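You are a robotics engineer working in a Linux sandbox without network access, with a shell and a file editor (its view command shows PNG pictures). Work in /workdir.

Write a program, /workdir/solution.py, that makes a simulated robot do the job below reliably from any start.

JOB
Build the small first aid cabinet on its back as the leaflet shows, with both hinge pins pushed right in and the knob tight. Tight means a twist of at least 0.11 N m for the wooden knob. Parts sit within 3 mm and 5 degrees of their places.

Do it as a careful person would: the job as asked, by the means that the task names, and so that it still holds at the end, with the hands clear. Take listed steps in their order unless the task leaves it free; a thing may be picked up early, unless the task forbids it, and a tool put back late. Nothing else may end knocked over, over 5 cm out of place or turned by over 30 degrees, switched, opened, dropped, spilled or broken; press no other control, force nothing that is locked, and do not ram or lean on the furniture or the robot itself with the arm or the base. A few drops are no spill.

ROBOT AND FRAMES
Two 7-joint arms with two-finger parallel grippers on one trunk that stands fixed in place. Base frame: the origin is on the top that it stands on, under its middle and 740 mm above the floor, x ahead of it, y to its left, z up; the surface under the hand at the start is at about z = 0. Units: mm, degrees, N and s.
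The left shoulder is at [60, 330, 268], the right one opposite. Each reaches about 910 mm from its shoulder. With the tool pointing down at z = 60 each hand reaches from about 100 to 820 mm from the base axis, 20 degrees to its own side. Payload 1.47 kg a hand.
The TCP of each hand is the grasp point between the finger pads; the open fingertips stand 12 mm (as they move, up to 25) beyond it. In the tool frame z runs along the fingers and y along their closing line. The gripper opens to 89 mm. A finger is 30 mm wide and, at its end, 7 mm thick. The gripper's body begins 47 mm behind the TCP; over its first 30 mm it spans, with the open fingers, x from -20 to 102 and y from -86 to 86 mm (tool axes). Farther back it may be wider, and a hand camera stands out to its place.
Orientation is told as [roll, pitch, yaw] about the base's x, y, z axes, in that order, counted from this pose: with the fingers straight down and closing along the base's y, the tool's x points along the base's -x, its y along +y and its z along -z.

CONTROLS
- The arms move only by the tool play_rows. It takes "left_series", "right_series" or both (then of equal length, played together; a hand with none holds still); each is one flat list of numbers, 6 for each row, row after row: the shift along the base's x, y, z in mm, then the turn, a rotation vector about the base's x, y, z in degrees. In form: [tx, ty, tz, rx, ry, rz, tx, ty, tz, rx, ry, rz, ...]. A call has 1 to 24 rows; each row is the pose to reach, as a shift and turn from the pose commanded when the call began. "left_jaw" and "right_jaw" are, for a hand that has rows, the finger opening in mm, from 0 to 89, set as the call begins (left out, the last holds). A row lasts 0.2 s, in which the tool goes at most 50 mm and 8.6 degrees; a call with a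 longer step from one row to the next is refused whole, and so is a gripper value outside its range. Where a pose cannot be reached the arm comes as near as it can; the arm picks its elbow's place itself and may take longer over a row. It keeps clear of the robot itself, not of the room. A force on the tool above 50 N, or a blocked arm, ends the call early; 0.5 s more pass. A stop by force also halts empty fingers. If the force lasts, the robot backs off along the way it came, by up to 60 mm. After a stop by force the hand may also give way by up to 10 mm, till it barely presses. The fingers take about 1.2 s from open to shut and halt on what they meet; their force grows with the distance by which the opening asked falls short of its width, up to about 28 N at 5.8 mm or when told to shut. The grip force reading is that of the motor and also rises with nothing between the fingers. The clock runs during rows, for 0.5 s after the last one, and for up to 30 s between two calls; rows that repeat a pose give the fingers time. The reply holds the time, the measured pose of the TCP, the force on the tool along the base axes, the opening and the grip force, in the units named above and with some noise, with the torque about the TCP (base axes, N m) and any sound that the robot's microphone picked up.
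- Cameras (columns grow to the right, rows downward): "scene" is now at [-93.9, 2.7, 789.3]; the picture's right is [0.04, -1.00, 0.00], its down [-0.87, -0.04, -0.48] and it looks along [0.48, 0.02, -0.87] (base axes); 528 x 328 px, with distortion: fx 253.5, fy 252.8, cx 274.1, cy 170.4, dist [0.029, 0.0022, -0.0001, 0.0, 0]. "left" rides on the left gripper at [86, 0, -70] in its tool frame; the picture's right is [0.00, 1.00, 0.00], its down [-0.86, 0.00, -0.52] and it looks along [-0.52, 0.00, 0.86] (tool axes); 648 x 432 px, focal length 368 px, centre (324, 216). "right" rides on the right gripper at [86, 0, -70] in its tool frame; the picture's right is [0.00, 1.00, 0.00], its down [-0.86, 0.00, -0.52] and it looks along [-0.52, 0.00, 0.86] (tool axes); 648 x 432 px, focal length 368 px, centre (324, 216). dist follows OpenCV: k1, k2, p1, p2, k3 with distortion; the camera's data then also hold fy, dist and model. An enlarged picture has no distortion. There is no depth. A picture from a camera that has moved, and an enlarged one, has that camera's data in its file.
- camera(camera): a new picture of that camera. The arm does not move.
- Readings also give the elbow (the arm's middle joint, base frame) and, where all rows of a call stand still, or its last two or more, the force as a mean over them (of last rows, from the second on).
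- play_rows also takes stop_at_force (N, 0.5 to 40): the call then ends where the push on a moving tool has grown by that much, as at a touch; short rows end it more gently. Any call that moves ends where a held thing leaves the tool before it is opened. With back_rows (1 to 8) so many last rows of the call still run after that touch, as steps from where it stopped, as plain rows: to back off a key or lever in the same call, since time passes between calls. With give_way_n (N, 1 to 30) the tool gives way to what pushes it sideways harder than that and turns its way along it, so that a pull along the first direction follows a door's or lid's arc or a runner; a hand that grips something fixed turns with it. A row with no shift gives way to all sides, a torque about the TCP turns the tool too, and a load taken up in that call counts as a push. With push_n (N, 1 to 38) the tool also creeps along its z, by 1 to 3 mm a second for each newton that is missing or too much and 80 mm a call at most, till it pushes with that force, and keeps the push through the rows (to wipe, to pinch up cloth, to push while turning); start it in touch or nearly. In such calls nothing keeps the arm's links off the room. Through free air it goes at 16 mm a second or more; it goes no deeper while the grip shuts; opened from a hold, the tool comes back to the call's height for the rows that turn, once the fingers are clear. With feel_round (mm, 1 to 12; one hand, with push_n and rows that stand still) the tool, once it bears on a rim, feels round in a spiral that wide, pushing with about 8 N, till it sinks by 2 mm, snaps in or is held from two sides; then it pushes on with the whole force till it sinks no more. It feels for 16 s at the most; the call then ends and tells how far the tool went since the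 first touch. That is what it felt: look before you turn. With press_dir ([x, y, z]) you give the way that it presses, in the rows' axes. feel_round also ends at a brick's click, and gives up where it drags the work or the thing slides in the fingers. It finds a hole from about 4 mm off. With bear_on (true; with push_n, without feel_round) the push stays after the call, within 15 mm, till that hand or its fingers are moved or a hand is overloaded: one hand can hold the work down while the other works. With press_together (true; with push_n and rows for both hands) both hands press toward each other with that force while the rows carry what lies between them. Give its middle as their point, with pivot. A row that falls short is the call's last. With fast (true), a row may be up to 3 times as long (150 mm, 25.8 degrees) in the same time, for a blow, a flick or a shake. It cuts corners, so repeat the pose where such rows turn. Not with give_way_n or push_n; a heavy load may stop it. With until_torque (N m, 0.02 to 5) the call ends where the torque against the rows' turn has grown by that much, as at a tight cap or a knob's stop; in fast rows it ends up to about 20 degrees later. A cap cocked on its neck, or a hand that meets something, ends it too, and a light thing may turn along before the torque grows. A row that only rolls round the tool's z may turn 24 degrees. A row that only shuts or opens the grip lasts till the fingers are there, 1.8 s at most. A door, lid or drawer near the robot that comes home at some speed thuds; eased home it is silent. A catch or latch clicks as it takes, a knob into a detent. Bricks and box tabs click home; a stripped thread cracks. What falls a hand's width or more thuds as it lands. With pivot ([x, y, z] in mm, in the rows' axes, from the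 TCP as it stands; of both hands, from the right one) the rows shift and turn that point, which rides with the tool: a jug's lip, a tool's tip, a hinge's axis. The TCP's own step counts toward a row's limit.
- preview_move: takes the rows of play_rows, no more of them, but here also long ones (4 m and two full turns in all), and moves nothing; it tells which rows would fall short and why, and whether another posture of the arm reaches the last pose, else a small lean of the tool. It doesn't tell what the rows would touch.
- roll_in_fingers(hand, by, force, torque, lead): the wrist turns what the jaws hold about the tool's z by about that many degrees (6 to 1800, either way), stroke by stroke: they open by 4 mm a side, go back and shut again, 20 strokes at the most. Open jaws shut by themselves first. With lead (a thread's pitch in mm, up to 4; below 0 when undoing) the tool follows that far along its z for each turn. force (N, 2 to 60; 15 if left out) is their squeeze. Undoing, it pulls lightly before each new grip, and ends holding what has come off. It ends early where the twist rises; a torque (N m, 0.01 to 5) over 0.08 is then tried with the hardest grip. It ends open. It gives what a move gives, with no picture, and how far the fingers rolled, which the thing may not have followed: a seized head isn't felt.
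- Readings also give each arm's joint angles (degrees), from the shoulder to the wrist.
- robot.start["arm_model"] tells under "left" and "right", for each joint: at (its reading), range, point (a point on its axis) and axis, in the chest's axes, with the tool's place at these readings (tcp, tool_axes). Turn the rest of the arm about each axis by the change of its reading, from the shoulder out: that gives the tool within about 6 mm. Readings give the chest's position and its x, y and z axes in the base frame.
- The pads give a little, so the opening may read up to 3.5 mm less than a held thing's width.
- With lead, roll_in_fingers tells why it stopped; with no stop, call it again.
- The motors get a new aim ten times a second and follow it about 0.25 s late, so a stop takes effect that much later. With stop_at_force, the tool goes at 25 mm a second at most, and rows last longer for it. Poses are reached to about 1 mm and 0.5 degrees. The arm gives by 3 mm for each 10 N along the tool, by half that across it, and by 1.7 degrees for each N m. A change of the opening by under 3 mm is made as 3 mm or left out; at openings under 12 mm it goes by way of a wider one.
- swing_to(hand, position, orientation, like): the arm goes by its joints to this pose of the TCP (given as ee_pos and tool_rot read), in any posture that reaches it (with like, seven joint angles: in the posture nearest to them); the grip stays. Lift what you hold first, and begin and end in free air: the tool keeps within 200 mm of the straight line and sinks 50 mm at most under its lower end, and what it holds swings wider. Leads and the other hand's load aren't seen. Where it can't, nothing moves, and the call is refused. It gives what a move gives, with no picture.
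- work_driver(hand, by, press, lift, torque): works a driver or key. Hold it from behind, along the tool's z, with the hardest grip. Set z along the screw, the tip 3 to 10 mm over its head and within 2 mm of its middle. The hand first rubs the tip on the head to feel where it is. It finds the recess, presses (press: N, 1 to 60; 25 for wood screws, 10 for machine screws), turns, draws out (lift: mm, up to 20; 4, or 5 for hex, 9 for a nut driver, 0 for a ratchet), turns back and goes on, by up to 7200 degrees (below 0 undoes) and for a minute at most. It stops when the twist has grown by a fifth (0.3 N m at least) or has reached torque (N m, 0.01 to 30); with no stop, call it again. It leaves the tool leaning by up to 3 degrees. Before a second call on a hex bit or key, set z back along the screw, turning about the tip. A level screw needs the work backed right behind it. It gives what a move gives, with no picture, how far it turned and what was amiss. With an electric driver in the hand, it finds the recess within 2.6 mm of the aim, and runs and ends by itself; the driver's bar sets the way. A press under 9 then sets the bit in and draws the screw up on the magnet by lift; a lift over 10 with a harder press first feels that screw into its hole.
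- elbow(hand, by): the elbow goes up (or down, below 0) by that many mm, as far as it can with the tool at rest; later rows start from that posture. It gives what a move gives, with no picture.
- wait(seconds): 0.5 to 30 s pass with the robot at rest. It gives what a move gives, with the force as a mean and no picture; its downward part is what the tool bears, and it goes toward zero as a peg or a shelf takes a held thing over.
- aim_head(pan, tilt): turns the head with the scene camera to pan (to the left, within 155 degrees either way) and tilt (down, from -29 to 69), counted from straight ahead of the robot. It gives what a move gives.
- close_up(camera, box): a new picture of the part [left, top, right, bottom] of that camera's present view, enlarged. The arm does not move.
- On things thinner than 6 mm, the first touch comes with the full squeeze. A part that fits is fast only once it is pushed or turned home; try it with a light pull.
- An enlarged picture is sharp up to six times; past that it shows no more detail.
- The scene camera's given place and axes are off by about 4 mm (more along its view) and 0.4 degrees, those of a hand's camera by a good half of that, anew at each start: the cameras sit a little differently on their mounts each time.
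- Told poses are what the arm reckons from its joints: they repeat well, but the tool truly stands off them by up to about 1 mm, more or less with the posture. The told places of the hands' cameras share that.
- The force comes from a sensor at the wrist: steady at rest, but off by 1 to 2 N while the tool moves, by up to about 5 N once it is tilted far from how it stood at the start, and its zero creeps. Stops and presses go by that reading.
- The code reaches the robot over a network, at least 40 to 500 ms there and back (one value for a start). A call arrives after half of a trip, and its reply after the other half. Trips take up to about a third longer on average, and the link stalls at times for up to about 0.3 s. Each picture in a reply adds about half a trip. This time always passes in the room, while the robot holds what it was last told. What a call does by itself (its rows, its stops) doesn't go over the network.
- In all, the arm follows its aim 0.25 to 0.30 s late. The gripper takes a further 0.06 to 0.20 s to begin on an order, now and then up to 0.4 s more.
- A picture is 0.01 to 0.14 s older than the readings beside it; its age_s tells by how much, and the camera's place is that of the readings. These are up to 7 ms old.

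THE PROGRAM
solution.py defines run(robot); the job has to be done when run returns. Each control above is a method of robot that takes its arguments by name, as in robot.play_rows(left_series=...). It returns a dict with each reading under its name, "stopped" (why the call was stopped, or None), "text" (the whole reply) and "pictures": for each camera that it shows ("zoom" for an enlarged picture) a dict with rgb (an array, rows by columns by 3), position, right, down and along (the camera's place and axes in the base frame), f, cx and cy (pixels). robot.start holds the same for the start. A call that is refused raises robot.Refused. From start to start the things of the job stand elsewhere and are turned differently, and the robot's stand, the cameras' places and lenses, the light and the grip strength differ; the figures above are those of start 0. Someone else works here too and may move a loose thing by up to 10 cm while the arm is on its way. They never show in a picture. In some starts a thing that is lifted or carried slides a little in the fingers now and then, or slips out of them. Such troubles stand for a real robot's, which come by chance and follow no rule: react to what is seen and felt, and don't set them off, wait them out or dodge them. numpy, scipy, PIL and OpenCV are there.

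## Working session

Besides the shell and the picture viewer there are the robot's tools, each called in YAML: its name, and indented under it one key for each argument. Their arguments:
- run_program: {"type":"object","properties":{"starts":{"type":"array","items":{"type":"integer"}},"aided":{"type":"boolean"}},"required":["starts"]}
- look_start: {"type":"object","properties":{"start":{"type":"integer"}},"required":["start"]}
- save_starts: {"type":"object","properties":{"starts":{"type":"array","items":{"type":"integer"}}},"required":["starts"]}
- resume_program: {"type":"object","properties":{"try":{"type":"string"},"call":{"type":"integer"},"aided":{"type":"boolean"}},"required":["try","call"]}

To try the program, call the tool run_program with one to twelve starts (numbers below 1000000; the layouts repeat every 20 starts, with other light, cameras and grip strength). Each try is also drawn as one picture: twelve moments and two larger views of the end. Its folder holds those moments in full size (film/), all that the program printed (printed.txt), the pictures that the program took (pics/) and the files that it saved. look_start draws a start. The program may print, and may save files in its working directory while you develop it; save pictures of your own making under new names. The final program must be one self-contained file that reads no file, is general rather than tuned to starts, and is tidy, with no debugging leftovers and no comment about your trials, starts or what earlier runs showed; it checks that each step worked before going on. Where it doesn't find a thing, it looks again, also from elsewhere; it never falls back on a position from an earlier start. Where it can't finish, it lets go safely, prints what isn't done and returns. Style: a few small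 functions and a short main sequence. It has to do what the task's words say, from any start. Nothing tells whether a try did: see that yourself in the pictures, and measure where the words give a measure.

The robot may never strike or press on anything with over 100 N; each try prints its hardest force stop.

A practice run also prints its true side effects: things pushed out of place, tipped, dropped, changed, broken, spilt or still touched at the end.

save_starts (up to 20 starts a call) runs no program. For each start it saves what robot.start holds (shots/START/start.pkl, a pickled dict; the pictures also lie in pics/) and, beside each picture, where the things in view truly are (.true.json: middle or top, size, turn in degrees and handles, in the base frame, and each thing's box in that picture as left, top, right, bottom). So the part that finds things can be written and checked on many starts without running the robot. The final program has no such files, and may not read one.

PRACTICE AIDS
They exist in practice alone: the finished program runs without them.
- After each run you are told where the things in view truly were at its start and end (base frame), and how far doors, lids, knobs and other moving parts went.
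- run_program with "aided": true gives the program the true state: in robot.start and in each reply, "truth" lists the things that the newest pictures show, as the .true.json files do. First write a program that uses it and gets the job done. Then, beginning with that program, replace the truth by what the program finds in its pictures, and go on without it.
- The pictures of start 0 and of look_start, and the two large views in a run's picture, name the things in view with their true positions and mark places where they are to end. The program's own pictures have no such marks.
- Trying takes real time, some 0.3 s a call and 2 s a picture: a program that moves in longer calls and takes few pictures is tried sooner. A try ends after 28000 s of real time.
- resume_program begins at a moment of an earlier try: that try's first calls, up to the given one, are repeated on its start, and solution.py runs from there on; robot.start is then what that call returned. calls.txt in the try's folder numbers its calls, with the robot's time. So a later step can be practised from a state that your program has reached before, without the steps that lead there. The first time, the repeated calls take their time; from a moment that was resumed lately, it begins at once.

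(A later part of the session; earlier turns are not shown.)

View /workdir/pics/a.png

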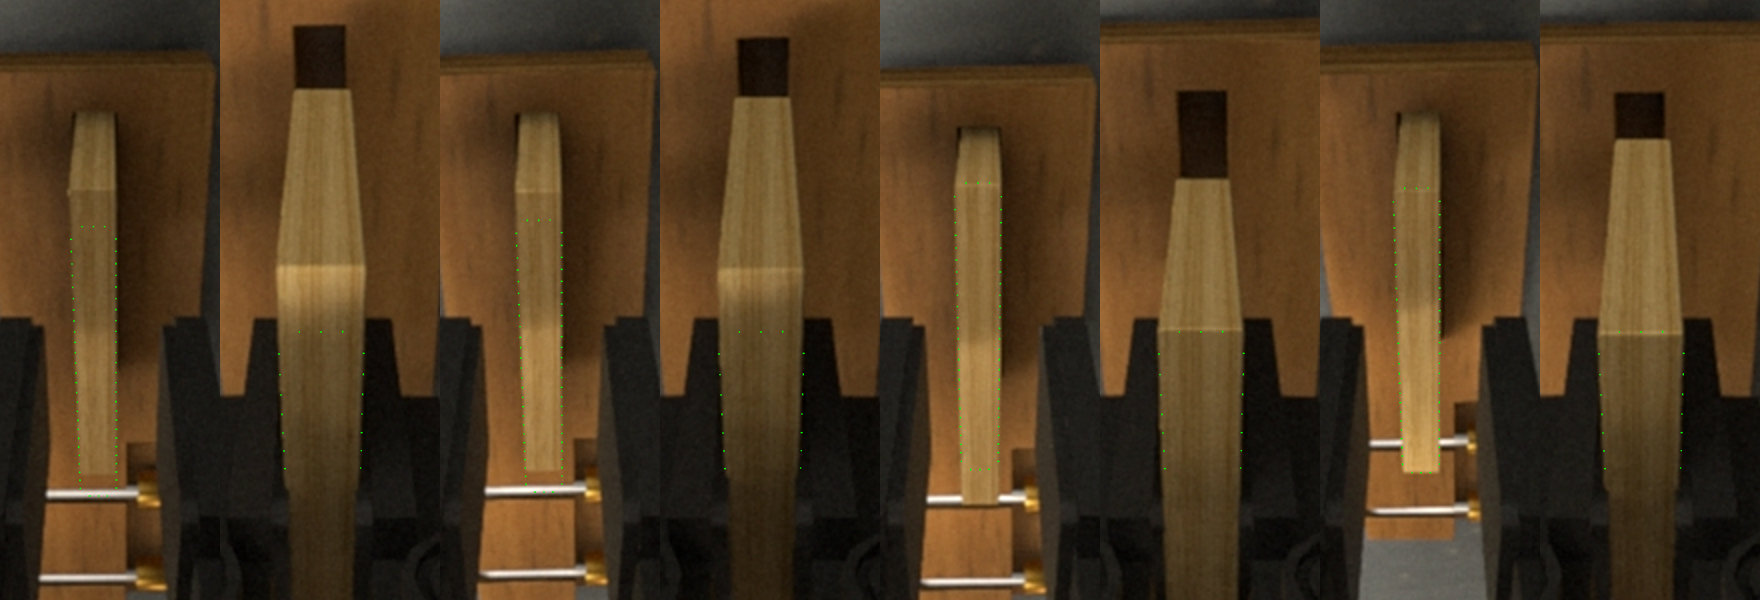

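```bash
cd /workdir/dev; cat mk.sh; wc -l p*_*.py ../solution.py; cat p4_job.py
```

```text
#!/bin/bash
# mk.sh [extra files]: builds solution.py
cd /workdir/dev; cat p[0-9]_*.py "$@" > ../solution.py; python3 -m py_compile ../solution.py && rm -rf ../__pycache__
    72 p0_head.py
   131 p1_shapes.py
   193 p2_vision.py
   183 p3_hands.py
   714 p4_job.py
  1293 ../solution.py
  2586 total


# ---------------------------------------------------------------- finding things

@dataclass
class Part:
    name: str
    shape: Shape
    area: tuple            # where the search begins, at the height of the waiting part's origin
    sure: float            # the likeness that counts as found
    width: float           # between the fingers
    grasp: tuple           # the grasp point's x and z from the origin, along the hand's axes
    depth: float           # how far it goes into its place
    gates: list            # the (x, y, z, yaw) from the back panel that its way leads through; it turns at the last
    alike: tuple = (0,)    # turns that leave it the same
    first: object = None   # where it was first seen
    last: object = None    # where it was last held or missed, as long as it is not built in


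LOOSE, TOPPLED, ANYHOW = (4, 4, 0.3, 0.1, 0.05, 2), (1, 4, 4, 8, 1, 0.1), (8, 8, 15, 3, 10, 5)
FLOORS = 0, 12, 18, 78, 90
LOOKOUTS = [(0, 0, 90), (0, 0, 180), (0, -110, 90), (0, 110, 90), (0, 0, 260), (110, 0, 180), (-80, 0, 135),
            (80, -160, 135), (80, 160, 135), (0, -220, 180), (0, 220, 180)]


def lookouts(hand, point, away, skip=0, tilt=10):
    """Yields pictures of the surroundings of a point, from one side after the other."""
    hand.grip(89)
    for x, y, yaw in np.roll(LOOKOUTS, -skip, axis=0):
        view = hand.viewpoint(np.add(point, (x, y, 0)), away, yaw, tilt)
        with suppress(Blocked):
            if hand.reaches(89, view):
                hand.travel(view)
                yield hand.look()


def in_view(shape, T, pic):
    return pic.shows(apply(T, shape.seen_from(np.array([0, 0, 400.0]))[:, :3])).mean() > 0.8


def sightings(shape, height, pic, sure):
    """The level poses at a given height at which a picture shows the whole shape, the surest first."""
    fits = sorted((max((fit(shape, guess @ pose(yaw=turn), [pic], LOOSE) for turn in (0, 180)), key=lambda f: f[1])
                   for guess in search(shape, height, pic)), key=lambda f: -f[1])
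    return [level(T) for T, like in fits if like > max(sure, 0.8 * fits[0][1]) and in_view(shape, T, pic)]


def mistaken(part, T, pics):
    """Whether what passes for an end board is as low as a shelf in the stand."""
    return part.shape is END_BOARD and abs(fit(END_BOARD, T, pics, (4, 4, 10, 0.1, 0.05, 2))[0][2, 3] - 71) < 3.5


def find(hand, cabinet, part, count, skip):
    """The pose of a waiting part, if one is seen; of several the outermost, but of shelves the foremost."""
    found = []
    for pic in lookouts(hand, part.area, min(280 + np.ptp(part.shape.blocks[..., 0]), 420), skip):
        found += [T for T in sightings(part.shape, part.area[2], pic, part.sure)
                  if not cabinet.covers(T[:3, 3] * (1, 1, 0)) and not mistaken(part, T, [pic])
                  and all(distance(T, other[:3, 3]) > 10 for other in found)]
        if len(found) >= count:
            break
    return (min if part.shape is SHELF else max)(found[:count], key=cabinet.clearance, default=None)


def glimpses(part, pic, screens):
    """The likeliest poses, aslant or not and at any height, at which one picture shows a part."""
    lies = [np.eye(4), pose(yaw=180)]
    if part.shape is KNOB:
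        lies[1:] = [pose(z=12) @ UPENDED, *(pose(0, 0, -14, yaw, 80) @ pose(z=10) for yaw in range(0, 360, 30))]
    fits = [fit(part.shape, guess @ lie, [pic], ANYHOW, screens, 6) for floor in (0, 20, 45, 70, 90)
            for guess in search(part.shape, floor - part.shape.blocks[:, 0, 2].min(), pic, count=4) for lie in lies]
    return [T for T, like in sorted(fits, key=lambda f: -f[1])[:20]
            if like > 0.7 * part.sure and in_view(part.shape, T, pic)]


def settled(T):
    """The nearest pose in which a part can rest: level, or like a toppled knob."""
    heading, tilt = np.degrees([np.arctan2(T[1, 2], T[0, 2]), np.arccos(np.clip(T[2, 2], -1, 1))])
    return level(T) if tilt < 35 else pose(*T[:3, 3], heading, min((69, 90, 180), key=lambda rest: abs(rest - tilt)))


def toppled(T):
    return T[2, 2] < 0.7


def pinpoint(shape, T, pics, screens):
    """The pose near T that suits several pictures, settled if that does nearly as well, and its runner-up likeness."""
    def second(U):
        return sorted(likeness(shape, U, pic, screens) for pic in pics)[-2]

    T, _ = fit(shape, T, pics, ANYHOW, screens, 10)
    rest = settled(T)
    spread = (4, 4, 4, 8, 0.05, 0.05) if toppled(rest) else (4, 4, 4, 0.05, 0.05, 2)
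    rest = settled(fit(shape, rest, pics, spread, screens)[0])
    heights = np.subtract(FLOORS, shape.blocks[:, 0, 2].min())
    for height in heights:
        if abs(rest[2, 3] - height) < 2.5 and not toppled(rest):
            rest[2, 3] = height
    T, like = max((T, second(T) * (shape not in (PIN, KNOB))), (rest, second(rest) + 0.08), key=lambda f: f[1])
    return T if toppled(T) else pose(z=max(heights[0] - T[2, 3], 0)) @ T, like


def either_way_up(part, T, pics):
    """From above a knob has much the same outline upside down, but then the bore in its foot shows."""
    if part.shape is KNOB and not toppled(T) and max(fit(BORE, T, [pic], LOOSE, reach=3)[1] for pic in pics) > 0.8:
        return T @ UPENDED
    return T


def hunt(hand, cabinet, part, spot, skip):
    """The pose of a part that has strayed and may lie anyhow on anything near a spot, if two pictures agree on one."""
    screens, pics = cabinet.screens(), []
    for pic in lookouts(hand, (*spot[:2], 60), min(260 + np.ptp(part.shape.blocks[..., 0]), 420), skip, tilt=25):
        pics.append(pic)
        fits = [pinpoint(part.shape, T, pics, screens) for T in (glimpses(part, pic, screens) if pics[1:] else ())]
        sure = part.sure * np.interp(len(pics), (2, 4), (1.05, 0.85))
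        fits = [(T, like) for T, like in fits if like > sure and distance(T, spot) < 300
                and not cabinet.includes(part.shape, T) and not mistaken(part, T, pics)]
        if fits:
            return either_way_up(part, max(fits, key=lambda f: f[1] - distance(f[0], spot) / 1000)[0], pics)
    return None


class Cabinet:
    """What is built so far, and the pose of its back panel."""

    def __init__(self):
        self.parts, self.pose = [(PANEL, np.eye(4))], pose(350, 0, 12, -90)

    def covers(self, points):
        """Whether any of the points is in, under or within 4 mm of something that is built."""
        low, high = joined(self.parts).blocks.swapaxes(0, 1)
        p = apply(inv(self.pose), points).reshape(-1, 1, 3)
        return np.any(np.all(p < high + 4, -1) & np.all((p > low - 4)[..., :2], -1))

    def clearance(self, T):
        """How far a pose is from the back panel, seen from above."""
        return np.linalg.norm(np.maximum(abs(inv(self.pose) @ T)[:2, 3] - PANEL.blocks[0, 1, :2], 0))

    def screens(self):
        return [(self.pose, joined(self.parts).blocks)]

    def includes(self, shape, T):
        """Whether what passes for a shape at a pose is a piece of the cabinet."""
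        low, high = joined(self.parts).blocks.swapaxes(0, 1)
        p = apply(inv(self.pose) @ T, shape.blocks[0].mean(0))
        return np.any(np.all((low - 2 < p) & (p < high + 2), -1))

    def locate(self, hand):
        top = max(place[2, 3] for _, place in self.parts)
        shape = joined([(shape, pose(z=-top) @ place) for shape, place in self.parts])
        for pic in lookouts(hand, self.pose[:3, 3] + (0, 0, top), 420):
            poses = sightings(shape, self.pose[2, 3] + top, pic, 0.5)
            if poses:
                turn = 180 * (abs(wrap(yaw_of(poses[0]) - yaw_of(self.pose))) > 90)
                self.pose = poses[0] @ pose(z=-top, yaw=turn)
                return
        raise Trouble("the cabinet is not to be seen")

    def refit(self, hand, pic, spread=(3, 3, 0.2, 0.05, 0.05, 1)):
        """Brings the pose up to date from a close picture; tells whether that shows the cabinet."""
        load = [(hand.now() @ hand.held, hand.part.shape.blocks)] if hand.part else []
        T, _ = fit(joined(self.parts), self.pose, [pic], spread, load)
        shows = likeness(joined(self.parts), T, pic, load, np.max) > 0.25
        if shows:
            self.pose = pose(*T[:2, 3], self.pose[2, 3], yaw_of(T))
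        return shows


def calibrate(hand, cabinet):
    """Learns how the camera sits on the hand from pictures of the bare back panel."""
    cabinet.locate(hand)
    pics = []
    for x, y, away, yaw, tilt in [(-60, 0, 340, 45, 5), (70, 30, 300, 45, 25), (0, 60, 280, 130, 15),
                                  (-70, 0, 300, 180, 25), (70, -20, 330, 180, 10), (0, -50, 300, 240, 20)]:
        hand.move(hand.viewpoint(apply(cabinet.pose, (x * hand.side, y, 0)), away, yaw, tilt))
        pics.append(hand.look())
    error, T = fit_mount(PANEL, cabinet.pose, pics)
    if min(likeness(PANEL, T, pic) for pic in pics) < 0.6:
        raise Trouble("the pictures of the back panel disagree")
    hand.mount, cabinet.pose = hand.mount @ error, level(T)
    hand.grip(0)
    hand.move(hand.viewpoint(cabinet.pose[:3, 3], 200, 180))
    across, light = hand.light_across_fingers([-18])
    hand.mount = pose(y=-np.clip(across[~light[0]][[0, -1]].mean(), -3, 3)) @ hand.mount


# ---------------------------------------------------------------- taking and carrying things

LAST_LOOK, PITCHES = pose(-20, 0, 65), (0, 10, -10, 16, -16)


def hand_points():
    """Points on the outside of a hand that is ready to grip a rail."""
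    heights = np.r_[-21:35:4, 35:43, 60]
    widths = np.interp(heights, [-25, -18, 12, 16, 35, 42, 60], [18, 25, 25, 30, 46, 63, 56])
    flanks = [(x * (15 if z < 12 else 18), s * y, z)
              for x in (-1, 0, 1) for s in (-1, 1) for y, z in zip(widths, heights)]
    return flanks + list(itertools.product(range(-102, 0, 10), range(-40, 41, 10), [45]))


def grasp_at(part, turn, pitch=0, roll=0):
    """The hand's pose from the part's. It leans about the fingertips, which must keep off the table."""
    rise = np.sin(np.radians(np.abs([pitch, roll]))) @ (15, 11) * (part.shape in (RAIL, KNOB))
    return pose(part.grasp[0], 0, part.grasp[1] - 25 + rise, 0, pitch, roll) @ pose(z=25, yaw=turn)


def way(leaflet, cabinet, part, T, goal):
    """The corners of a low way: up from T, through the part's gates, round, and on to above the goal."""
    gates, corners = [leaflet.before(cabinet.pose @ pose(*gate)) for gate in part.gates], [T]
    if cabinet.covers(T[:3, 3] * (1, 1, 0)):
        gates = [pose(*gates[-1][:3, 3], yaw_of(T))]
    elif cabinet.covers(np.linspace(T[:3, 3], gates[0][:3, 3]) * (1, 1, 0)):
        del gates[:-1]
    for gate in gates:
        corners.append(gate @ pose(yaw=180 * (abs(wrap(yaw_of(gate) - yaw_of(corners[-1]))) > 90)))
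    corners[0] = pose(*T[:2, 3], max(gates[0][2, 3], T[2, 3] + 10), yaw_of(T))
    goal = cabinet.pose @ goal
    return corners + [pose(*spot[:2, 3], gates[-1][2, 3], yaw_of(goal)) for spot in (gates[-1], goal)]


def straddle(hand, cabinet, part, T, grasp):
    """Lowers the open fingers round a part after a last look; gives the pose at which that showed it."""
    hand.grip(part.width + 10)
    hand.travel(T @ grasp @ LAST_LOOK)
    pic, screens = hand.look(), cabinet.screens()
    T, like = fit(part.shape, T, [pic], TOPPLED if toppled(T) else LOOSE, screens)
    if like < 0.35 and likeness(part.shape, T, pic, screens, np.max) < 0.85:  # the short ends alone may be faint
        raise Trouble(f"the {part.name} is not where it was seen")
    hand.move(T @ grasp @ pose(z=55))
    hand.push(-55 * (T @ grasp)[:3, 2], 6)
    if hand.gap(T @ grasp) > 2.5:
        raise Blocked(f"the fingers met something beside the {part.name}")
    return T


def take(hand, cabinet, part, T, grasp):
    T = straddle(hand, cabinet, part, T, grasp)
    if abs(hand.grip(0, T @ grasp) - part.width) > 2:
        hand.grip(part.width + 10)
        part.last = T
        raise Trouble(f"the fingers missed the {part.name}")
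    held = inv(hand.now()) @ T
    hand.held = pose(held[0, 3], 0, held[2, 3], 180 * (held[1, 1] < 0), np.degrees(np.arctan2(-held[2, 0], held[2, 2])))
    hand.part = part


def slide_of_board(hand):
    """How far a board has slid down in the fingers: the lower it hangs, the narrower it looks between them."""
    if hand.held[2, 3] < 5:  # anything else is held by the fingertips, where that does not show
        return 0
    heights = np.arange(-14, 12, 2)
    across, light = hand.light_across_fingers(heights)
    between = np.maximum.accumulate(~light, 1) & np.maximum.accumulate(~light[:, ::-1], 1)[:, ::-1]
    spans = np.ptp(across) * np.mean(light & between, 1) / (70 - heights)
    return min(hand.part.width / max(np.percentile(spans, 75), 0.01) - 70 + hand.held[2, 3], 40)


def carry(hand, corners):
    """Takes the load slowly through the corners, and higher if it is seen to have slid or meets something."""
    lift = 0
    for corner in corners:
        hand.raise_elbow()
        for _ in range(14):
            goal = pose(z=lift) @ corner @ inv(hand.held)
            if hand.gap(goal) < 2:
                break
            path = hand.line(hand.now(), goal, 6, 6)[:22]
            met = hand.play(path + path[-1:], stop_at_force=15 if corner is corners[0] else 4)
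            while (slid := slide_of_board(hand) - lift) > 5 or met:
                rise = max(1.25 * slid, 4)  # one end may hang lower still
                hand.push((0, 0, rise), 15)
                lift, met = lift + rise, False
        else:
            raise Trouble(f"the {hand.part.name} does not get through")


def feasible(hand, cabinet, part, path):
    """Whether a hand has room to grip a part at the first pose of a path, and gets along it."""
    opening = part.width + 10
    return (not cabinet.covers(apply(path[0], hand_points())) and hand.room([path[0] @ LAST_LOOK], opening) > ROOM
            and hand.reaches(opening, *path))


def manners(hands, cabinet, part, T, place, aside):
    """Yields the (hand, part's pose, grasp, turned place) by which a part can be brought:
    a deep grip, the nearer hand, upright and with the least twist first."""
    hands = sorted(hands, key=lambda hand: distance(T, hand.shoulder))
    rolls = (0, 8, -8) if part.shape is RAIL else (0,)
    rises = (0, 20) if part.grasp[1] < -5 else (0,)
    lies = [pose(*T[:3, 3], yaw) for yaw in (90, 50, 15)] if part.shape is KNOB else [T]
    for rise, roll, (hand, other), pitch, lie in itertools.product(rises, rolls, (hands, hands[::-1]), PITCHES, lies):
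        other.park()
        ways = [(pose(z=rise) @ grasp_at(part, turn, pitch, roll), P, way(hand.leaflet, cabinet, part, lie, P @ aside))
                for turn in (0, 180) for P in (place @ pose(yaw=same) for same in part.alike)]
< truncated lines 307-425 >
...binet.parts.append((part.shape, place))
        cabinet.refit(hand, pic)
        T, _ = fit(part.shape, cabinet.pose @ place, [pic], (1.5, 1.5, 1, 0.05, 0.3, 0.5), screens, reach=2)
        if likeness(part.shape, T, pic, screens, np.max) > 0.5:
            return
        cabinet.parts.pop()
    raise Trouble(f"the {part.name} is not in its place")


def fit_board(hands, cabinet, part, place, T):
    beside = pose(y=30 * (len(cabinet.parts) < 3))  # a side would hide its own mortises
    hand, place = fetch(hands, cabinet, part, T, place, beside)
    insert(hand, cabinet, place)
    hand.let_go()
    return hand, place


def fit_door(hands, cabinet, part, place, T):
    """With the door ajar and aslant, one knuckle feels for the side's; then the other comes down and the door shuts."""
    def hinged(x, lift, ajar=14, slant=0):
        knuckle = pose(121.5, -97, 72)
        return cabinet.pose @ knuckle @ pose(x, roll=ajar) @ pose(z=lift, pitch=slant) @ inv(knuckle) @ place

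    hand, _ = fetch(hands, cabinet, part, T, place, pose(y=18))
    touch_down(hand, cabinet.pose @ place @ pose(y=18), force=5)
    hand.push((0, 0, 15), 15)
    hand.shift_load(hinged(-3.5, 20, slant=3), stride=8)
    if hand.push(-15 * hinged(0, 0)[:3, 2], 3, stride=2.2) or not hand.push(9 * cabinet.pose[:3, 0], 2, stride=1.2):
        raise Trouble("the door's knuckle does not find the side's")
    x = apply(inv(cabinet.pose) @ hand.now() @ hand.held, (121.5, -97, -6))[0] - 121.5
    rows = [*(hinged(x + 0.4, 5, slant=slant) for slant in (2.5, 2, 1.5, 1, 0.5, 0, 0)),
            *(hinged(x - 0.5, lift) for lift in (4, 3, 2, 1)),
            *(hinged(x - 0.5, 1, ajar) for ajar in range(12, -1, -2))]
    hand.play([U @ inv(hand.held) for U in rows], stop_at_force=8)
    hand.push((0, 0, -4), 4, stride=1.2)
    if hand.offset(cabinet.pose @ place)[2] > 2:
        raise Trouble("the door does not lie flat")
    hand.let_go()
    return hand, place


def brass_at(pic, T, x, y):
    """How much like brass a picture looks at points in the plane of a pose."""
    colours = pic.colours(pic.project(apply(T, np.dstack(np.broadcast_arrays(x, y, 0)))))
    return colours @ BRASS / (colours.mean(-1) + 40)


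def feed(hand, cabinet, place):
    """Pushes the held pin in short strokes as long as it gets on, watching the cabinet;
    tells whether it is well into the first knuckle, where it holds by itself."""
    before, out = np.inf, hand.offset(cabinet.pose @ place)[0]
    while 7 < out < before - 1.5:
        hand.push(-5 * (cabinet.pose @ place)[:3, 0], 3.5, stride=1.8)
        pic = hand.look()
        cabinet.refit(hand, pic, (5, 0.02, 0.2, 0.02, 0.02, 0.01))
        before, out = out, hand.offset(cabinet.pose @ place)[0]
        if out < 21 and brass_at(pic, hand.now() @ hand.held, np.arange(-35, -out, 0.5), 0).max() < 0.15:
            return False  # its steel still shows, so it has gone past
    return out < 25


def start_pin(hand, cabinet, place):
    """Aims the held pin by the knuckle's own rim, feeds it in, and lets it go there."""
    for y, z in (0, -0.5), (0, 1.5), (0, -2.5), (1.5, 0), (-1.5, 0), (0, 3):
        pic = line_up(hand, cabinet, cabinet.pose @ pose(0, 12, 42) @ place @ pose(-27) @ inv(hand.held) @ pose(30))
        cabinet.pose, _ = fit(KNUCKLES, cabinet.pose, [pic], (0.02, 2, 0.02, 0.02, 0.02, 0.02), reach=3)
        T = cabinet.pose @ place
        hand.shift_load(cabinet.pose @ pose(0, 20, 34) @ place @ pose(31), stride=8)
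        hand.push((0, 0, -25), 6)  # the door lifts the tip of a pin that has come to droop
        hand.shift_load(T @ pose(48, 0, 34), stride=8)
        hand.peck(T @ pose(45, y, z) @ inv(hand.held), -2 * T[:3, 0], 5)
        if feed(hand, cabinet, place):
            return hand.let_go()
        hand.push((48 - hand.offset(cabinet.pose @ place)[0]) * T[:3, 0], 15)
        hand.push((0, 0, 34), 15)
    raise Trouble("the pin does not go in")


def gap_in_brass(pic, T):
    """The length of the first break in the brass along a hinge, going outward from its knuckle."""
    y, x = np.mgrid[-5:5:0.5, -8:45:0.1]
    brass = np.percentile(brass_at(pic, T, x, y), 75, axis=0)
    end, again, *_ = *x[0, np.flatnonzero(np.diff(brass > brass[:40].mean() - 0.18))], 45, 45
    return 0 if end > 7.5 else again - end


def pin_gap(hand, cabinet, place):
    """How far a pin's head stands off its knuckle, seen from straight above; None if no pin is in."""
    hand.grip(60)
    hand.travel(hand.viewpoint((cabinet.pose @ place)[:3, 3], 190, 90, tilt=0))
    pic, screens = hand.look(), cabinet.screens()
    cabinet.refit(hand, pic)
    gap = gap_in_brass(pic, cabinet.pose @ place)
    _, like = fit(PIN, cabinet.pose @ place @ pose(gap), [pic], (1.5, 1.5, 1, 0.05, 0.3, 0.5), screens, reach=3)
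    return gap if gap < 35 and like > 0.4 else None


def press_pin(hand, home, axis):
    """Presses a pin towards its home and a little farther, since the cabinet may give.
    As long as it is far out it hangs down and may jam; rubbing its head upward frees it."""
    def out():
        return (hand.now() - home)[:3, 3] @ axis

    for _ in range(3):
        if not hand.push(-(out() + 3) * axis, 5, stride=1.8) or out() < 12:
            break
        hand.push((0, 0, 10) - 7 * axis, 5, stride=1.8)
    hand.push(5 * axis, 15)


def seat_pin(hand, cabinet, place):
    """Pushes a pin with the shut fingertips till no gap is left."""
    touch = min((pose(30, 0, 20, turn) for turn in (0, 180)), key=lambda U: abs(hand.twist(cabinet.pose @ place @ U)))
    for slack in (0.5, 1, 1.5, 2):
        gap = pin_gap(hand, cabinet, place)
        if gap is None:
            break
        if gap < slack:
            return
        T, hangs = cabinet.pose @ place, gap > 15
        hand.grip(0)
        hand.travel(T @ pose(gap + 5 + 3 * hangs, 0, 40) @ touch)
        if not hand.push((0, 0, -40 - 20 * hangs), 5):
            press_pin(hand, T @ touch, T[:3, 0])
    raise Trouble("the pin does not go right in")


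def fit_pin(hands, cabinet, part, place, T):
    """Starts a pin, unless it is in the knuckles already, and pushes it home."""
    hand = hands[0]
    if np.hypot(*apply(inv(cabinet.pose @ place), T[:3, 3])[1:]) > 5:
        hand, _ = fetch(hands, cabinet, part, T, place, pose(-10))
        start_pin(hand, cabinet, place)
        cabinet.locate(hand)
    seat_pin(hand, cabinet, place)
    return hand, place


def stand_up(hand, cabinet, part, T):
    """Takes a fallen knob by its cap to where it first stood. Leaning far over, the hand sets it on its foot there;
    or, if it had to take it at too wide an angle for that, on its side."""
    holds, spins = [(62, 9, 0), (100, 9, 90), (158, 14, 96)], sorted(range(-180, 180, 10), key=abs)
    for (angle, depth, tilt), swing, spin in itertools.product(holds, (0, 50, -50), spins):
        lie, grasp = T @ pose(yaw=spin), pose(z=-depth, pitch=-angle) @ pose(z=19, yaw=180)
        rest = pose(*part.first[:2, 3], 21, hand.outward(part.first) + swing, tilt) @ pose(z=9)
        hand.way = [pose(z=140 - U[2, 3]) @ U for U in (lie, rest)] + [pose(z=12) @ rest]
        if (apply(lie @ grasp, hand_points())[:, 2].min() > 3
                and feasible(hand, cabinet, part, [U @ grasp for U in [lie, *hand.way, rest]])):
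            take(hand, cabinet, part, lie, grasp)
            carry(hand, hand.way)
            hand.push((0, 0, -24), 2, stride=1.8)
            return hand.let_go()


def fit_knob(hands, cabinet, part, place, T):
    """Sets the knob on the door's stud, unless it is there already, and turns it till it is tight."""
    hand, part.first = hands[0], T if part.first is None else part.first
    if toppled(T):
        stand_up(hand, cabinet, part, T)
        raise Trouble("the knob has fallen over")
    if distance(T, (cabinet.pose @ place)[:3, 3]) > 5:
        hand, place = fetch(hands, cabinet, part, T, place)
        insert(hand, cabinet, pose(z=6) @ place)
        T = hand.now() @ hand.held
        if hand.held[2, 2] < 0.995:  # a leaning hand cannot turn it
            hand.let_go()
    if not hand.part:
        take(hand, cabinet, part, pose(*T[:3, 3]), grasp_at(part, 180))
    hand.part, start = None, hand.now()
    for _ in range(5):
        hand.reading = hand.robot.roll_in_fingers(hand=hand.name, by=1800, force=15, torque=0.16, lead=1.0)
        if hand.reading["stopped"]:
            break
        hand.move(pose(z=(hand.now() - start)[2, 3]) @ start)
    if "twist" not in str(hand.reading["stopped"]) or hand.offset(cabinet.pose @ place)[2] > 4:
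        raise Trouble("the knob does not come tight")
    hand.let_go()
    return hand, place


def measure_door(hand, cabinet):
    """The door's pose; the cabinet's is taken from a corner of the back panel in the same picture."""
    for pic in lookouts(hand, apply(cabinet.pose, (220, -110, 0)), 365, tilt=-8):
        panel, panel_like = fit(PANEL_CORNER, cabinet.pose, [pic], LOOSE, reach=5)
        door, door_like = fit(DOOR, panel @ DOOR_PLACE, [pic], LOOSE, reach=5)
        if min(panel_like, door_like) > 0.35:
            cabinet.pose = pose(*panel[:2, 3], cabinet.pose[2, 3], yaw_of(panel))
            return pose(*door[:2, 3], (cabinet.pose @ DOOR_PLACE)[2, 3], yaw_of(door))
    raise Trouble("the door is not to be seen")


def straighten_door(hand, cabinet, slack):
    """The door has play, before and after it is pinned; if it is off its place, this slides it back by the cross."""
    door = measure_door(hand, cabinet)
    place, halfway = cabinet.pose @ DOOR_PLACE, pose(y=35)
    if distance(door @ halfway, (place @ halfway)[:3, 3]) > slack:
        straddle(hand, cabinet, DOOR_PART, door, grasp_at(DOOR_PART, -90))
        hand.grip(0)
        hand.play([place @ inv(door) @ hand.now()] * 3, stop_at_force=8)
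        hand.let_go()
        raise Trouble("the door sits askew")


# ---------------------------------------------------------------- the job

STAND, DOOR_PLACE = (330, 290), pose(z=78)
PLAIN_PART = Part("plain side", PLAIN_SIDE, (*STAND, 79), 0.88, 12, (0, -20), 11, [(0, -83, 104, 90)])
HINGE_PART = Part("hinge side", HINGE_SIDE, (*STAND, 79), 0.88, 12, (0, -20), 11,
                  [(-190, -83, 104, 90), (0, -83, 104, 90)])
END_PART = Part("end board", END_BOARD, (*STAND, 79), 0.8, 12, (0, -18), 66, [(-165, 0, 144, 90)], (0, 180))
SHELF_PART = Part("shelf", SHELF, (*STAND, 71), 0.8, 12, (0, -16), 66,
                  [(-175, 0, 86, 90), (-175, 0, 136, 90), (-126, 0, 136, 90)])
DIVIDER_PART = Part("divider", DIVIDER, (320, -470, 55), 0.68, 9, (0, -10), 58,
                    [(175, 72, 88, 90), (175, 72, 128, 90), (0, 72, 128, 90)], (0, 180))
RAIL_PART = Part("rail", RAIL, (190, -20, 12), 0.8, 12, (0, 14.5), 12, [(0, -125, 92, 0), (0, 0, 92, 0)], (0, 180))
DOOR_PART = Part("door", DOOR, (360, -280, 30), 0.75, 66, (0, 19), 12, [(0, 18, 104, 90)])
PIN_PART = Part("hinge pin", PIN, (240, -450, 13), 0.68, 12, (18, 20), 39,
                [(240, 0, 30, 0), (240, 0, 106, 0), (110, -70, 106, 0)])
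KNOB_PART = Part("knob", KNOB, (480, -420, 30), 0.78, 30, (0, -1), 6, [(270, 70, 42, 0), (270, 70, 136, 0)], (0, 180))

# In the leaflet's order: the hand that looks for the part, how it goes in, the part, and its place.
STEPS = [("left", fit_board, PLAIN_PART, pose(0, SIDE_Y, 66, 180)),
         ("left", fit_board, HINGE_PART, pose(0, -SIDE_Y, 66)),
         *(("left", fit_board, END_PART, pose(x, 0, 66, 90)) for x in END_X[::-1]),
         *(("left", fit_board, SHELF_PART, pose(x, 0, 58, 90 * np.sign(x))) for x in SHELF_X),
         ("right", fit_board, DIVIDER_PART, pose(0, 0, 50)),
         *(("right", fit_board, RAIL_PART, pose(x, 0, 66, 90)) for x in RAIL_X),
         ("right", fit_door, DOOR_PART, DOOR_PLACE),
         ("right", fit_pin, PIN_PART, pose(140, -97, 72)),
         ("right", fit_pin, PIN_PART, pose(-140, -97, 72, 180)),
         ("right", fit_knob, KNOB_PART, pose(0, 70.5, 108, 90))]


def persist(hands, action, attempts=10):
    """Tries an action again, with empty hands, as long as it meets trouble."""
    for attempt in range(attempts):
        try:
            for hand in hands:
                put_back(hand)
                hand.park()
            return action(attempt)
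        except (Trouble, hands[0].robot.Refused) as trouble:
            last = trouble
    raise Trouble(last)


def look_for(hand, cabinet, part, place, count, attempt):
    """Looks for a part where it was last held, where it waits, and round the cabinet; now and then in another order."""
    if part.shape is PIN and attempt and pin_gap(hand, cabinet, place) is not None:
        return cabinet.pose @ place
    searches = [(find, count), (hunt, part.area), (hunt, cabinet.pose[:3, 3])]
    if part.shape is KNOB and attempt:  # it may have fallen over by now, which a single picture does not tell
        del searches[0]
    if part.last is not None:
        searches.insert(0, (hunt, part.last[:3, 3]))
    if attempt % 3 == 2:
        searches.append(searches.pop(0))
    for look, clue in searches:
        T = look(hand, cabinet, part, clue, attempt // 2)
        if T is not None:
            return T
    raise Trouble(f"no {part.name} is to be seen")


def add(hands, cabinet, step, count, attempt):
    _, put_in, part, place = step
    if attempt:
        with suppress(Trouble):  # a door that has slipped may hide it
            cabinet.locate(hands[0])
    hand, place = put_in(hands, cabinet, part, place, look_for(hands[0], cabinet, part, place, count, attempt))
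    check(hand, cabinet, part, place)
    part.last = None


def true_up(hand, cabinet, attempt):
    """Sees to it that the door sits straight and that the pins so far fitted are still right in."""
    straighten_door(hand, cabinet, 1.6 + 0.15 * attempt)
    for shape, place in cabinet.parts:
        if shape is PIN:
            seat_pin(hand, cabinet, place)


def run(robot):
    leaflet, cabinet, to_do = Leaflet(), Cabinet(), list(STEPS)
    left, right = Hand(robot, "left", leaflet), Hand(robot, "right", leaflet)
    pairs = {"left": (left, right), "right": (right, left)}
    try:
        persist((right, left), lambda attempt: leaflet.locate(robot, pan=(0, 12, -12)[attempt % 3]))
        for hands in ((right, left), (left, right)):
            persist(hands, lambda attempt: calibrate(hands[0], cabinet))
        while to_do:
            hands, count = pairs[to_do[0][0]], sum(step[2] is to_do[0][2] for step in to_do)
            persist(hands, lambda attempt: add(hands, cabinet, to_do[0], count, attempt))
            if to_do.pop(0)[1] in (fit_door, fit_knob):
                persist(hands, lambda attempt: true_up(right, cabinet, attempt))
    except Trouble as trouble:
        print(f"Stopped: {trouble}. Not done: {', '.join(step[2].name for step in to_do) or 'the last check'}.")
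    try:
        persist((right, left), lambda attempt: right.park())
    except Trouble as trouble:
        print(f"The hands are not put aside: {trouble}.")
```

```bash
cd /workdir/dev; sed -n 300,430p p4_job.py
```

```text
def fetch(hands, cabinet, part, T, place, aside=np.eye(4)):
    """Brings a part to above and aside of its place. Gives the hand, and the place turned as the part is held."""
    for hand, lie, grasp, P in itertools.islice(manners(hands, cabinet, part, T, place, aside), 8):
        with suppress(Blocked):
            take(hand, cabinet, part, lie, grasp)
        if hand.part:
            hand.way = way(hand.leaflet, cabinet, part, hand.now() @ hand.held, P @ aside)
            carry(hand, hand.way)
            return hand, P
    if part.shape in (RAIL, PIN):
        rake(hands, cabinet, part, T)
    raise Trouble(f"no hand can bring the {part.name} from where it lies")


def rake(hands, cabinet, part, T):
    """Slides a part away from the cabinet or the robot: a rail with the hand leaning far over, a pin end to end."""
    holds = [(side, grasp_at(part, turn, roll=side * angle))
             for angle in (13, 17, 21, 25, 28) for side in (1, -1) for turn in (0, 180)]
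    if part.shape is PIN:
        part, holds = replace(part, width=54), [(side, pose(-12, -9 * side, 18, 90 * side)) for side in (1, -1)]
    for (side, grasp), stroke, (hand, other) in itertools.product(holds, (35, 15), (hands, hands[::-1])):
        other.park()
        shift = -side * stroke * level(T)[:3, 1]
        end = pose(*shift) @ T @ grasp
        if feasible(hand, cabinet, part, [T @ grasp, end, pose(z=160) @ end]):
            with suppress(Blocked):
                take(hand, cabinet, part, T, grasp)
                hand.push(shift, 8)
                return hand.let_go()


def put_back(hand):
    """Sets what the hand holds down, if it can where it came from."""
    with suppress(Trouble):
        if hand.part:
            load, back = hand.now() @ hand.held, hand.way[::-1]
            back = back[np.argmin([distance(load, U[:3, 3]) for U in back]):]
            carry(hand, [pose(z=max((back[0] - load)[2, 3], 0)) @ load, *back])
    if hand.part:
        hand.push((0, 0, 20 - hand.now()[2, 3]), 5)
        hand.let_go()


# ---------------------------------------------------------------- putting things in

def line_up(hand, cabinet, view):
    """Brings the cabinet's pose up to date with a look past the load; gives the picture."""
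    hand.grip(0)
    hand.move(view, stride=8)
    pic = hand.look()
    if not cabinet.refit(hand, pic):
        raise Trouble("the cabinet is not where it was seen")
    return pic


def sight_board(hand):
    """A board that has slid far down in the fingers may also have gone lengthwise; this allows for that."""
    slid = slide_of_board(hand)
    if slid > 18:
        load, pic = hand.now() @ hand.held @ pose(z=-slid), hand.look()
        T, like = max((fit(hand.part.shape, load @ pose(x, 0, z), [pic], (4, 0.3, 2, 0.05, 0.5, 0.3))
                       for x in range(-20, 21, 5) for z in (-4, 0, 4, 8)), key=lambda f: f[1])
        if like > 0.55:
            hand.held = hand.held @ pose(apply(inv(load), T[:3, 3])[0])


def touch_down(hand, rest, force=2):
    """Lowers the load till it rests at a pose; that tells how low it hangs, even if it has slid in the fingers."""
    hand.shift_load(pose(z=max(hand.offset(rest)[2], 12)) @ rest, stride=8)
    if not hand.push((0, 0, -hand.offset(rest)[2] - 6), force, stride=1.8):
        raise Trouble(f"the {hand.part.name} meets nothing")
    hand.held = pose(z=-hand.offset(rest)[2]) @ hand.held


def probe(hand, mouth, tries=35):
    """Pecks at the likeliest spots round a pose till the load sinks; each miss makes its surroundings less likely."""
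    spots = np.mgrid[-3.4:3.5:0.2, -2:2.1:0.2, -0.8:0.81:0.2].reshape(3, -1).T
    odds = np.exp(-0.5 * np.sum((spots / (1.0, 0.6, 0.25)) ** 2, axis=1))
    for _ in range(tries):
        x, y, yaw = spots[odds.argmax()]
        hand.peck(mouth @ pose(x, y, 2.5, yaw) @ inv(hand.held), (0, 0, -7.5), 2)
        now = hand.offset(mouth)
        if now[2] < -3.5:
            return True
        odds *= 1 - 0.85 * np.exp(-0.5 * np.sum(((spots - now[[0, 1, 5]]) / (0.5, 0.4, 0.3)) ** 2, axis=1))
    return False


def insert(hand, cabinet, place):
    """Lets the load straight down into its place, and presses it home."""
    part = hand.part
    for _ in range(2):
        view = inv(cabinet.pose) @ hand.now()
        line_up(hand, cabinet, hand.now() @ pose(-22, 0, 8))
        sight_board(hand)
        target = cabinet.pose @ place
        touch_down(hand, target @ pose(0, 4, part.depth))
        if probe(hand, target @ pose(z=part.depth)):
            hand.push((0, 0, -hand.offset(target)[2] - 4), 8)
            if -1.7 < hand.offset(target)[2] < 2:
                return
        hand.push((0, 0, part.depth + 10 - hand.offset(target)[2]), 15)
        hand.move(cabinet.pose @ view, stride=8)
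    raise Trouble(f"the {part.name} does not go in")


def check(hand, cabinet, part, place):
    """Looks from one side, if need be also from the other, whether the part sits in its place."""
    hand.grip(60)
    over, screens = pose(z=20) @ hand.now(), cabinet.screens()
    for side in np.array([60, -60]) * np.sign(apply(inv(over), cabinet.pose[:3, 3])[1]):
        hand.move(over @ pose(y=side))
        pic = hand.look()
        cabinet.parts.append((part.shape, place))
        cabinet.refit(hand, pic)
        T, _ = fit(part.shape, cabinet.pose @ place, [pic], (1.5, 1.5, 1, 0.05, 0.3, 0.5), screens, reach=2)
        if likeness(part.shape, T, pic, screens, np.max) > 0.5:
            return
        cabinet.parts.pop()
    raise Trouble(f"the {part.name} is not in its place")


def fit_board(hands, cabinet, part, place, T):
    beside = pose(y=30 * (len(cabinet.parts) < 3))  # a side would hide its own mortises
    hand, place = fetch(hands, cabinet, part, T, place, beside)
    insert(hand, cabinet, place)
    hand.let_go()
    return hand, place
```

```bash
cd /workdir/dev; cat p0_head.py p1_shapes.py
```

```text
"""Builds the first aid cabinet of the leaflet, lying on its back.

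Every part is found by fitting its outline to pictures of the hand cameras; the scene camera only
shows where the leaflet stands, to keep the hands off it. Each step is checked, and tried again if
it did not work. A pose is a 4 x 4 matrix in mm. A part's origin is the middle of its top face,
with x along its length and z up.
"""
import itertools
from contextlib import suppress
from dataclasses import dataclass, replace

import cv2
import numpy as np
from scipy.spatial.transform import Rotation


class Trouble(Exception):
    """A step did not work."""


class Blocked(Trouble):
    """A hand did not get where it was sent."""


# ---------------------------------------------------------------- poses

def pose(x=0.0, y=0.0, z=0.0, yaw=0.0, pitch=0.0, roll=0.0):
    T = np.eye(4)
    T[:3, :3] = Rotation.from_euler("xyz", [roll, pitch, yaw], degrees=True).as_matrix()
    T[:3, 3] = x, y, z
    return T


def nudge(step):
    """The pose for a shift and a rotation vector in degrees."""
    T = pose(*step[:3])
    T[:3, :3] = Rotation.from_rotvec(step[3:], degrees=True).as_matrix()
    return T


def as_step(T):
    return np.r_[T[:3, 3], Rotation.from_matrix(T[:3, :3]).as_rotvec(degrees=True)]


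def inv(T):
    return np.linalg.inv(T)


def apply(T, points):
    return np.asarray(points, float) @ T[:3, :3].T + T[:3, 3]


def yaw_of(T):
    return np.degrees(np.arctan2(T[1, 0], T[0, 0]))


def wrap(angle):
    return (angle + 180) % 360 - 180


def level(T):
    return pose(*T[:3, 3], yaw_of(T))


def distance(T, point):
    """How far a pose is from a point, seen from above."""
    return np.linalg.norm(T[:2, 3] - point[:2])


def unit(v):
    return v / np.maximum(np.linalg.norm(v, axis=-1, keepdims=True), 1e-9)


# ---------------------------------------------------------------- shapes of the parts

# Weights of red, green and blue under which a material is brighter than what is around it.
PALE, RED, SHADED_RED, GREEN = (0.5, 0.5, 0), (1.5, -1.5, 0), (0.7, -1, -1), (-0.5, 1, 0)
SHADED_PALE, BRASS, STEEL, SHINY = (2, 0, -2), (0, 1, -1.5), (-0.2, 0, 1), (1, 0, -0.4)


def edge(a, b, out, tint, gap=4.0):
    """Rows of [point, tangent, outward direction, tint] along a straight edge."""
    a, b = np.array(a, float), np.array(b, float)
    count = max(2, round(np.linalg.norm(b - a) / gap))
    points = a + (b - a) * ((np.arange(count) + 1) / (count + 1))[:, None]
    return np.c_[points, np.tile(np.r_[unit(b - a), out, tint], (count, 1))]


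def outline(corners, z=0.0, tint=PALE, gap=4.0):
    """The rim of a level face, anticlockwise round the material."""
    corners = np.c_[corners, np.full(len(corners), z)]
    return np.vstack([edge(a, b, np.cross(unit(b - a), (0, 0, 1)), tint, gap)
                      for a, b in zip(corners, np.roll(corners, -1, 0))])


def rectangle(length, width, x=0.0, y=0.0):
    return [(x + i * length / 2, y + j * width / 2) for i, j in ((-1, -1), (1, -1), (1, 1), (-1, 1))]


def block(length, width, top, foot, x=0.0, y=0.0):
    return [(x - length / 2, y - width / 2, foot), (x + length / 2, y + width / 2, top)]


class Shape:
    """What shows of a part (fixed edges, and contours that depend on the eye) and what it hides."""

    def __init__(self, edges, blocks, contours=()):
        self.edges = np.vstack([np.zeros((0, 12)), *edges])
        self.blocks, self.contours = np.array(blocks, float), contours

    def seen_from(self, eye):
        return np.vstack([self.edges, *(contour(eye) for contour in self.contours)])


def board(length, thick, height, cuts=(), cut_width=13, cut_depth=5, extra=()):
    """A board on edge, with grooves or notches at the given places in its +y face."""
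    corners = rectangle(length, thick)
    for x in sorted(cuts, reverse=True):
        a, b, c, d = rectangle(cut_width, cut_depth, x, (thick - cut_depth) / 2)
        corners[-1:-1] = c, b, a, d
    return Shape([outline(corners, gap=3)], [block(length, thick, 0, -height), *extra])


def turned(profile, tint, frame=np.eye(4)):
    """The contour, for any eye, of a round piece given by (radius, z) from foot to top."""
    profile = np.array(profile, float)
    normals = unit(np.diff(profile, axis=0))[:, ::-1] * (1, -1)
    angles = np.linspace(0, 2 * np.pi, 36, endpoint=False)
    radial = np.c_[np.cos(angles), np.sin(angles), 0 * angles]

    def contour(eye):
        eye = apply(inv(frame), eye)
        facing = [n[0] * (radial @ eye - r) + n[1] * (eye[2] - z) > 0 for (r, z), n in zip(profile, normals)]
        rows = []
        for i, (r, z) in enumerate(profile[1:-1]):
            n = normals[i] + normals[i + 1]
            rim = np.c_[r * radial + (0, 0, z), np.cross((0, 0, 1), radial), n[0] * radial + (0, 0, n[1]), [tint] * 36]
            rows.append(rim[facing[i] != facing[i + 1]])
        for (r, z), (r2, z2), n in zip(profile, profile[1:], normals):
            cosine = (r * n[0] - n[1] * (eye[2] - z)) / (n[0] * np.hypot(*eye[:2]) + 1e-9)
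            for turn in (-1, 1) if abs(cosine) < 1 else ():
                out = pose(yaw=np.degrees(np.arctan2(eye[1], eye[0]) + turn * np.arccos(cosine)))[:3, 0]
                rows.append(edge(r * out + (0, 0, z), r2 * out + (0, 0, z2), out, tint, gap=1.5))
        return carried(frame, np.vstack(rows))
    return contour


def bar(length, width, height):
    """The contour, for any eye above it, of a red square bar with shaded ends."""
    rim = outline(rectangle(length, width), tint=RED, gap=3)
    rim[rim[:, 6] != 0, 9:] = SHADED_RED

    def contour(eye):
        rows = rim.copy()
        rows[np.sum((eye - rim[:, :3]) * rim[:, 6:9], 1) > 0, 2] -= height
        return rows
    return contour


def carried(T, rows):
    return np.c_[apply(T, rows[:, :3]), rows[:, 3:6] @ T[:3, :3].T, rows[:, 6:9] @ T[:3, :3].T, rows[:, 9:]]


END_X, SHELF_X, RAIL_X, SIDE_Y = (-126, 126), (-42, 42), (-100, -16, 68), 83
GROOVES = END_X + SHELF_X
MORTISES = [rectangle(41, 13, x, y)[::-1] for x in (-85, 85) for y in (-SIDE_Y, SIDE_Y)]

PANEL = Shape([outline(c) for c in [rectangle(280, 190), *MORTISES]], [block(280, 190, 0, -12)])
PANEL_CORNER = Shape([edge((-100, -95, 0), (100, -95, 0), (0, -1, 0), PALE),
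                      edge((140, -80, -12), (140, 95, -12), (1, 0, 0), SHADED_PALE)], PANEL.blocks)
HINGE_SIDE = board(280, 12, 66, GROOVES + RAIL_X, extra=[block(18, 14, 12, -18, x, -13) for x in (-131, 131)])
PLAIN_SIDE = board(280, 12, 66, GROOVES + tuple(-x for x in RAIL_X))
END_BOARD = board(163, 12, 66)
SHELF = board(163, 12, 58, [0], 10, 4)
DIVIDER = board(79, 9, 50)
RAIL = Shape([], [block(163, 12, 0, -12)], [bar(163, 12, 12)])
CROSS = [apply(pose(yaw=yaw), (x, y, 0))[:2] for yaw in (0, 90, 180, 270) for x, y in ((33, -11), (33, 11), (11, 11))]
DOOR = Shape([outline(rectangle(280, 178)), outline(rectangle(200, 104)[::-1]), outline(CROSS, 12, GREEN),
              *(edge((x + 9 * s, -90, 2), (x + 9 * s, -97, 2), (s, 0, 0), SHINY, 1)
                for x in (-112.5, 112.5) for s in (-1, 1))],
             [*(block(280, 37, 0, -12, 0, y) for y in (-70.5, 70.5)), *(block(40, 178, 0, -12, x) for x in (-120, 120)),
              block(66, 22, 12, 0), block(22, 66, 12, 0),
              *(block(18, 36, 2, -12, x, -85) for x in (-112.5, 112.5))])
KNUCKLES = Shape([edge((x - 8, -103, 72), (x + 8, -103, 72), (0, -1, 0), BRASS, 1) for x in (-131, 131)], PANEL.blocks)
BORE = Shape([outline([4.2 * pose(yaw=-yaw)[:2, 0] for yaw in range(0, 360, 20)])], [block(12, 12, 0, -16)])
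UPENDED = pose(z=-30, pitch=180)
KNOB = Shape([], [block(21, 21, -4, -14), block(12, 12, -14, -30)],
             [turned([(0, -14), (15, -14), (15, -4), (0, 0)], RED), turned([(0, -30), (9, -30), (9, -14)], RED),
              lambda eye: carried(UPENDED, BORE.edges if unit(eye)[2] < -0.5 else BORE.edges[:0])])
PIN = Shape([], [block(14, 8, 4, -6, 7.5)],
            [turned([(0, 0), (5, 0), (6, 1), (6, 14), (5, 15), (0, 15)], BRASS, pose(pitch=90)),
             turned([(0, -39), (1, -39), (2, -35), (2, 0)], STEEL, pose(pitch=90))])
SHEET = carried(pose(pitch=-60), outline(rectangle(308, 420, 154), gap=20))


def joined(parts):
    """One shape from (shape, pose) pairs that stand square to each other."""
    edges, blocks = [], []
    for shape, T in parts:
        edges.append(carried(T, shape.edges))
        blocks.extend(np.sort(apply(T, shape.blocks), axis=1))
    return Shape(edges, blocks)
```

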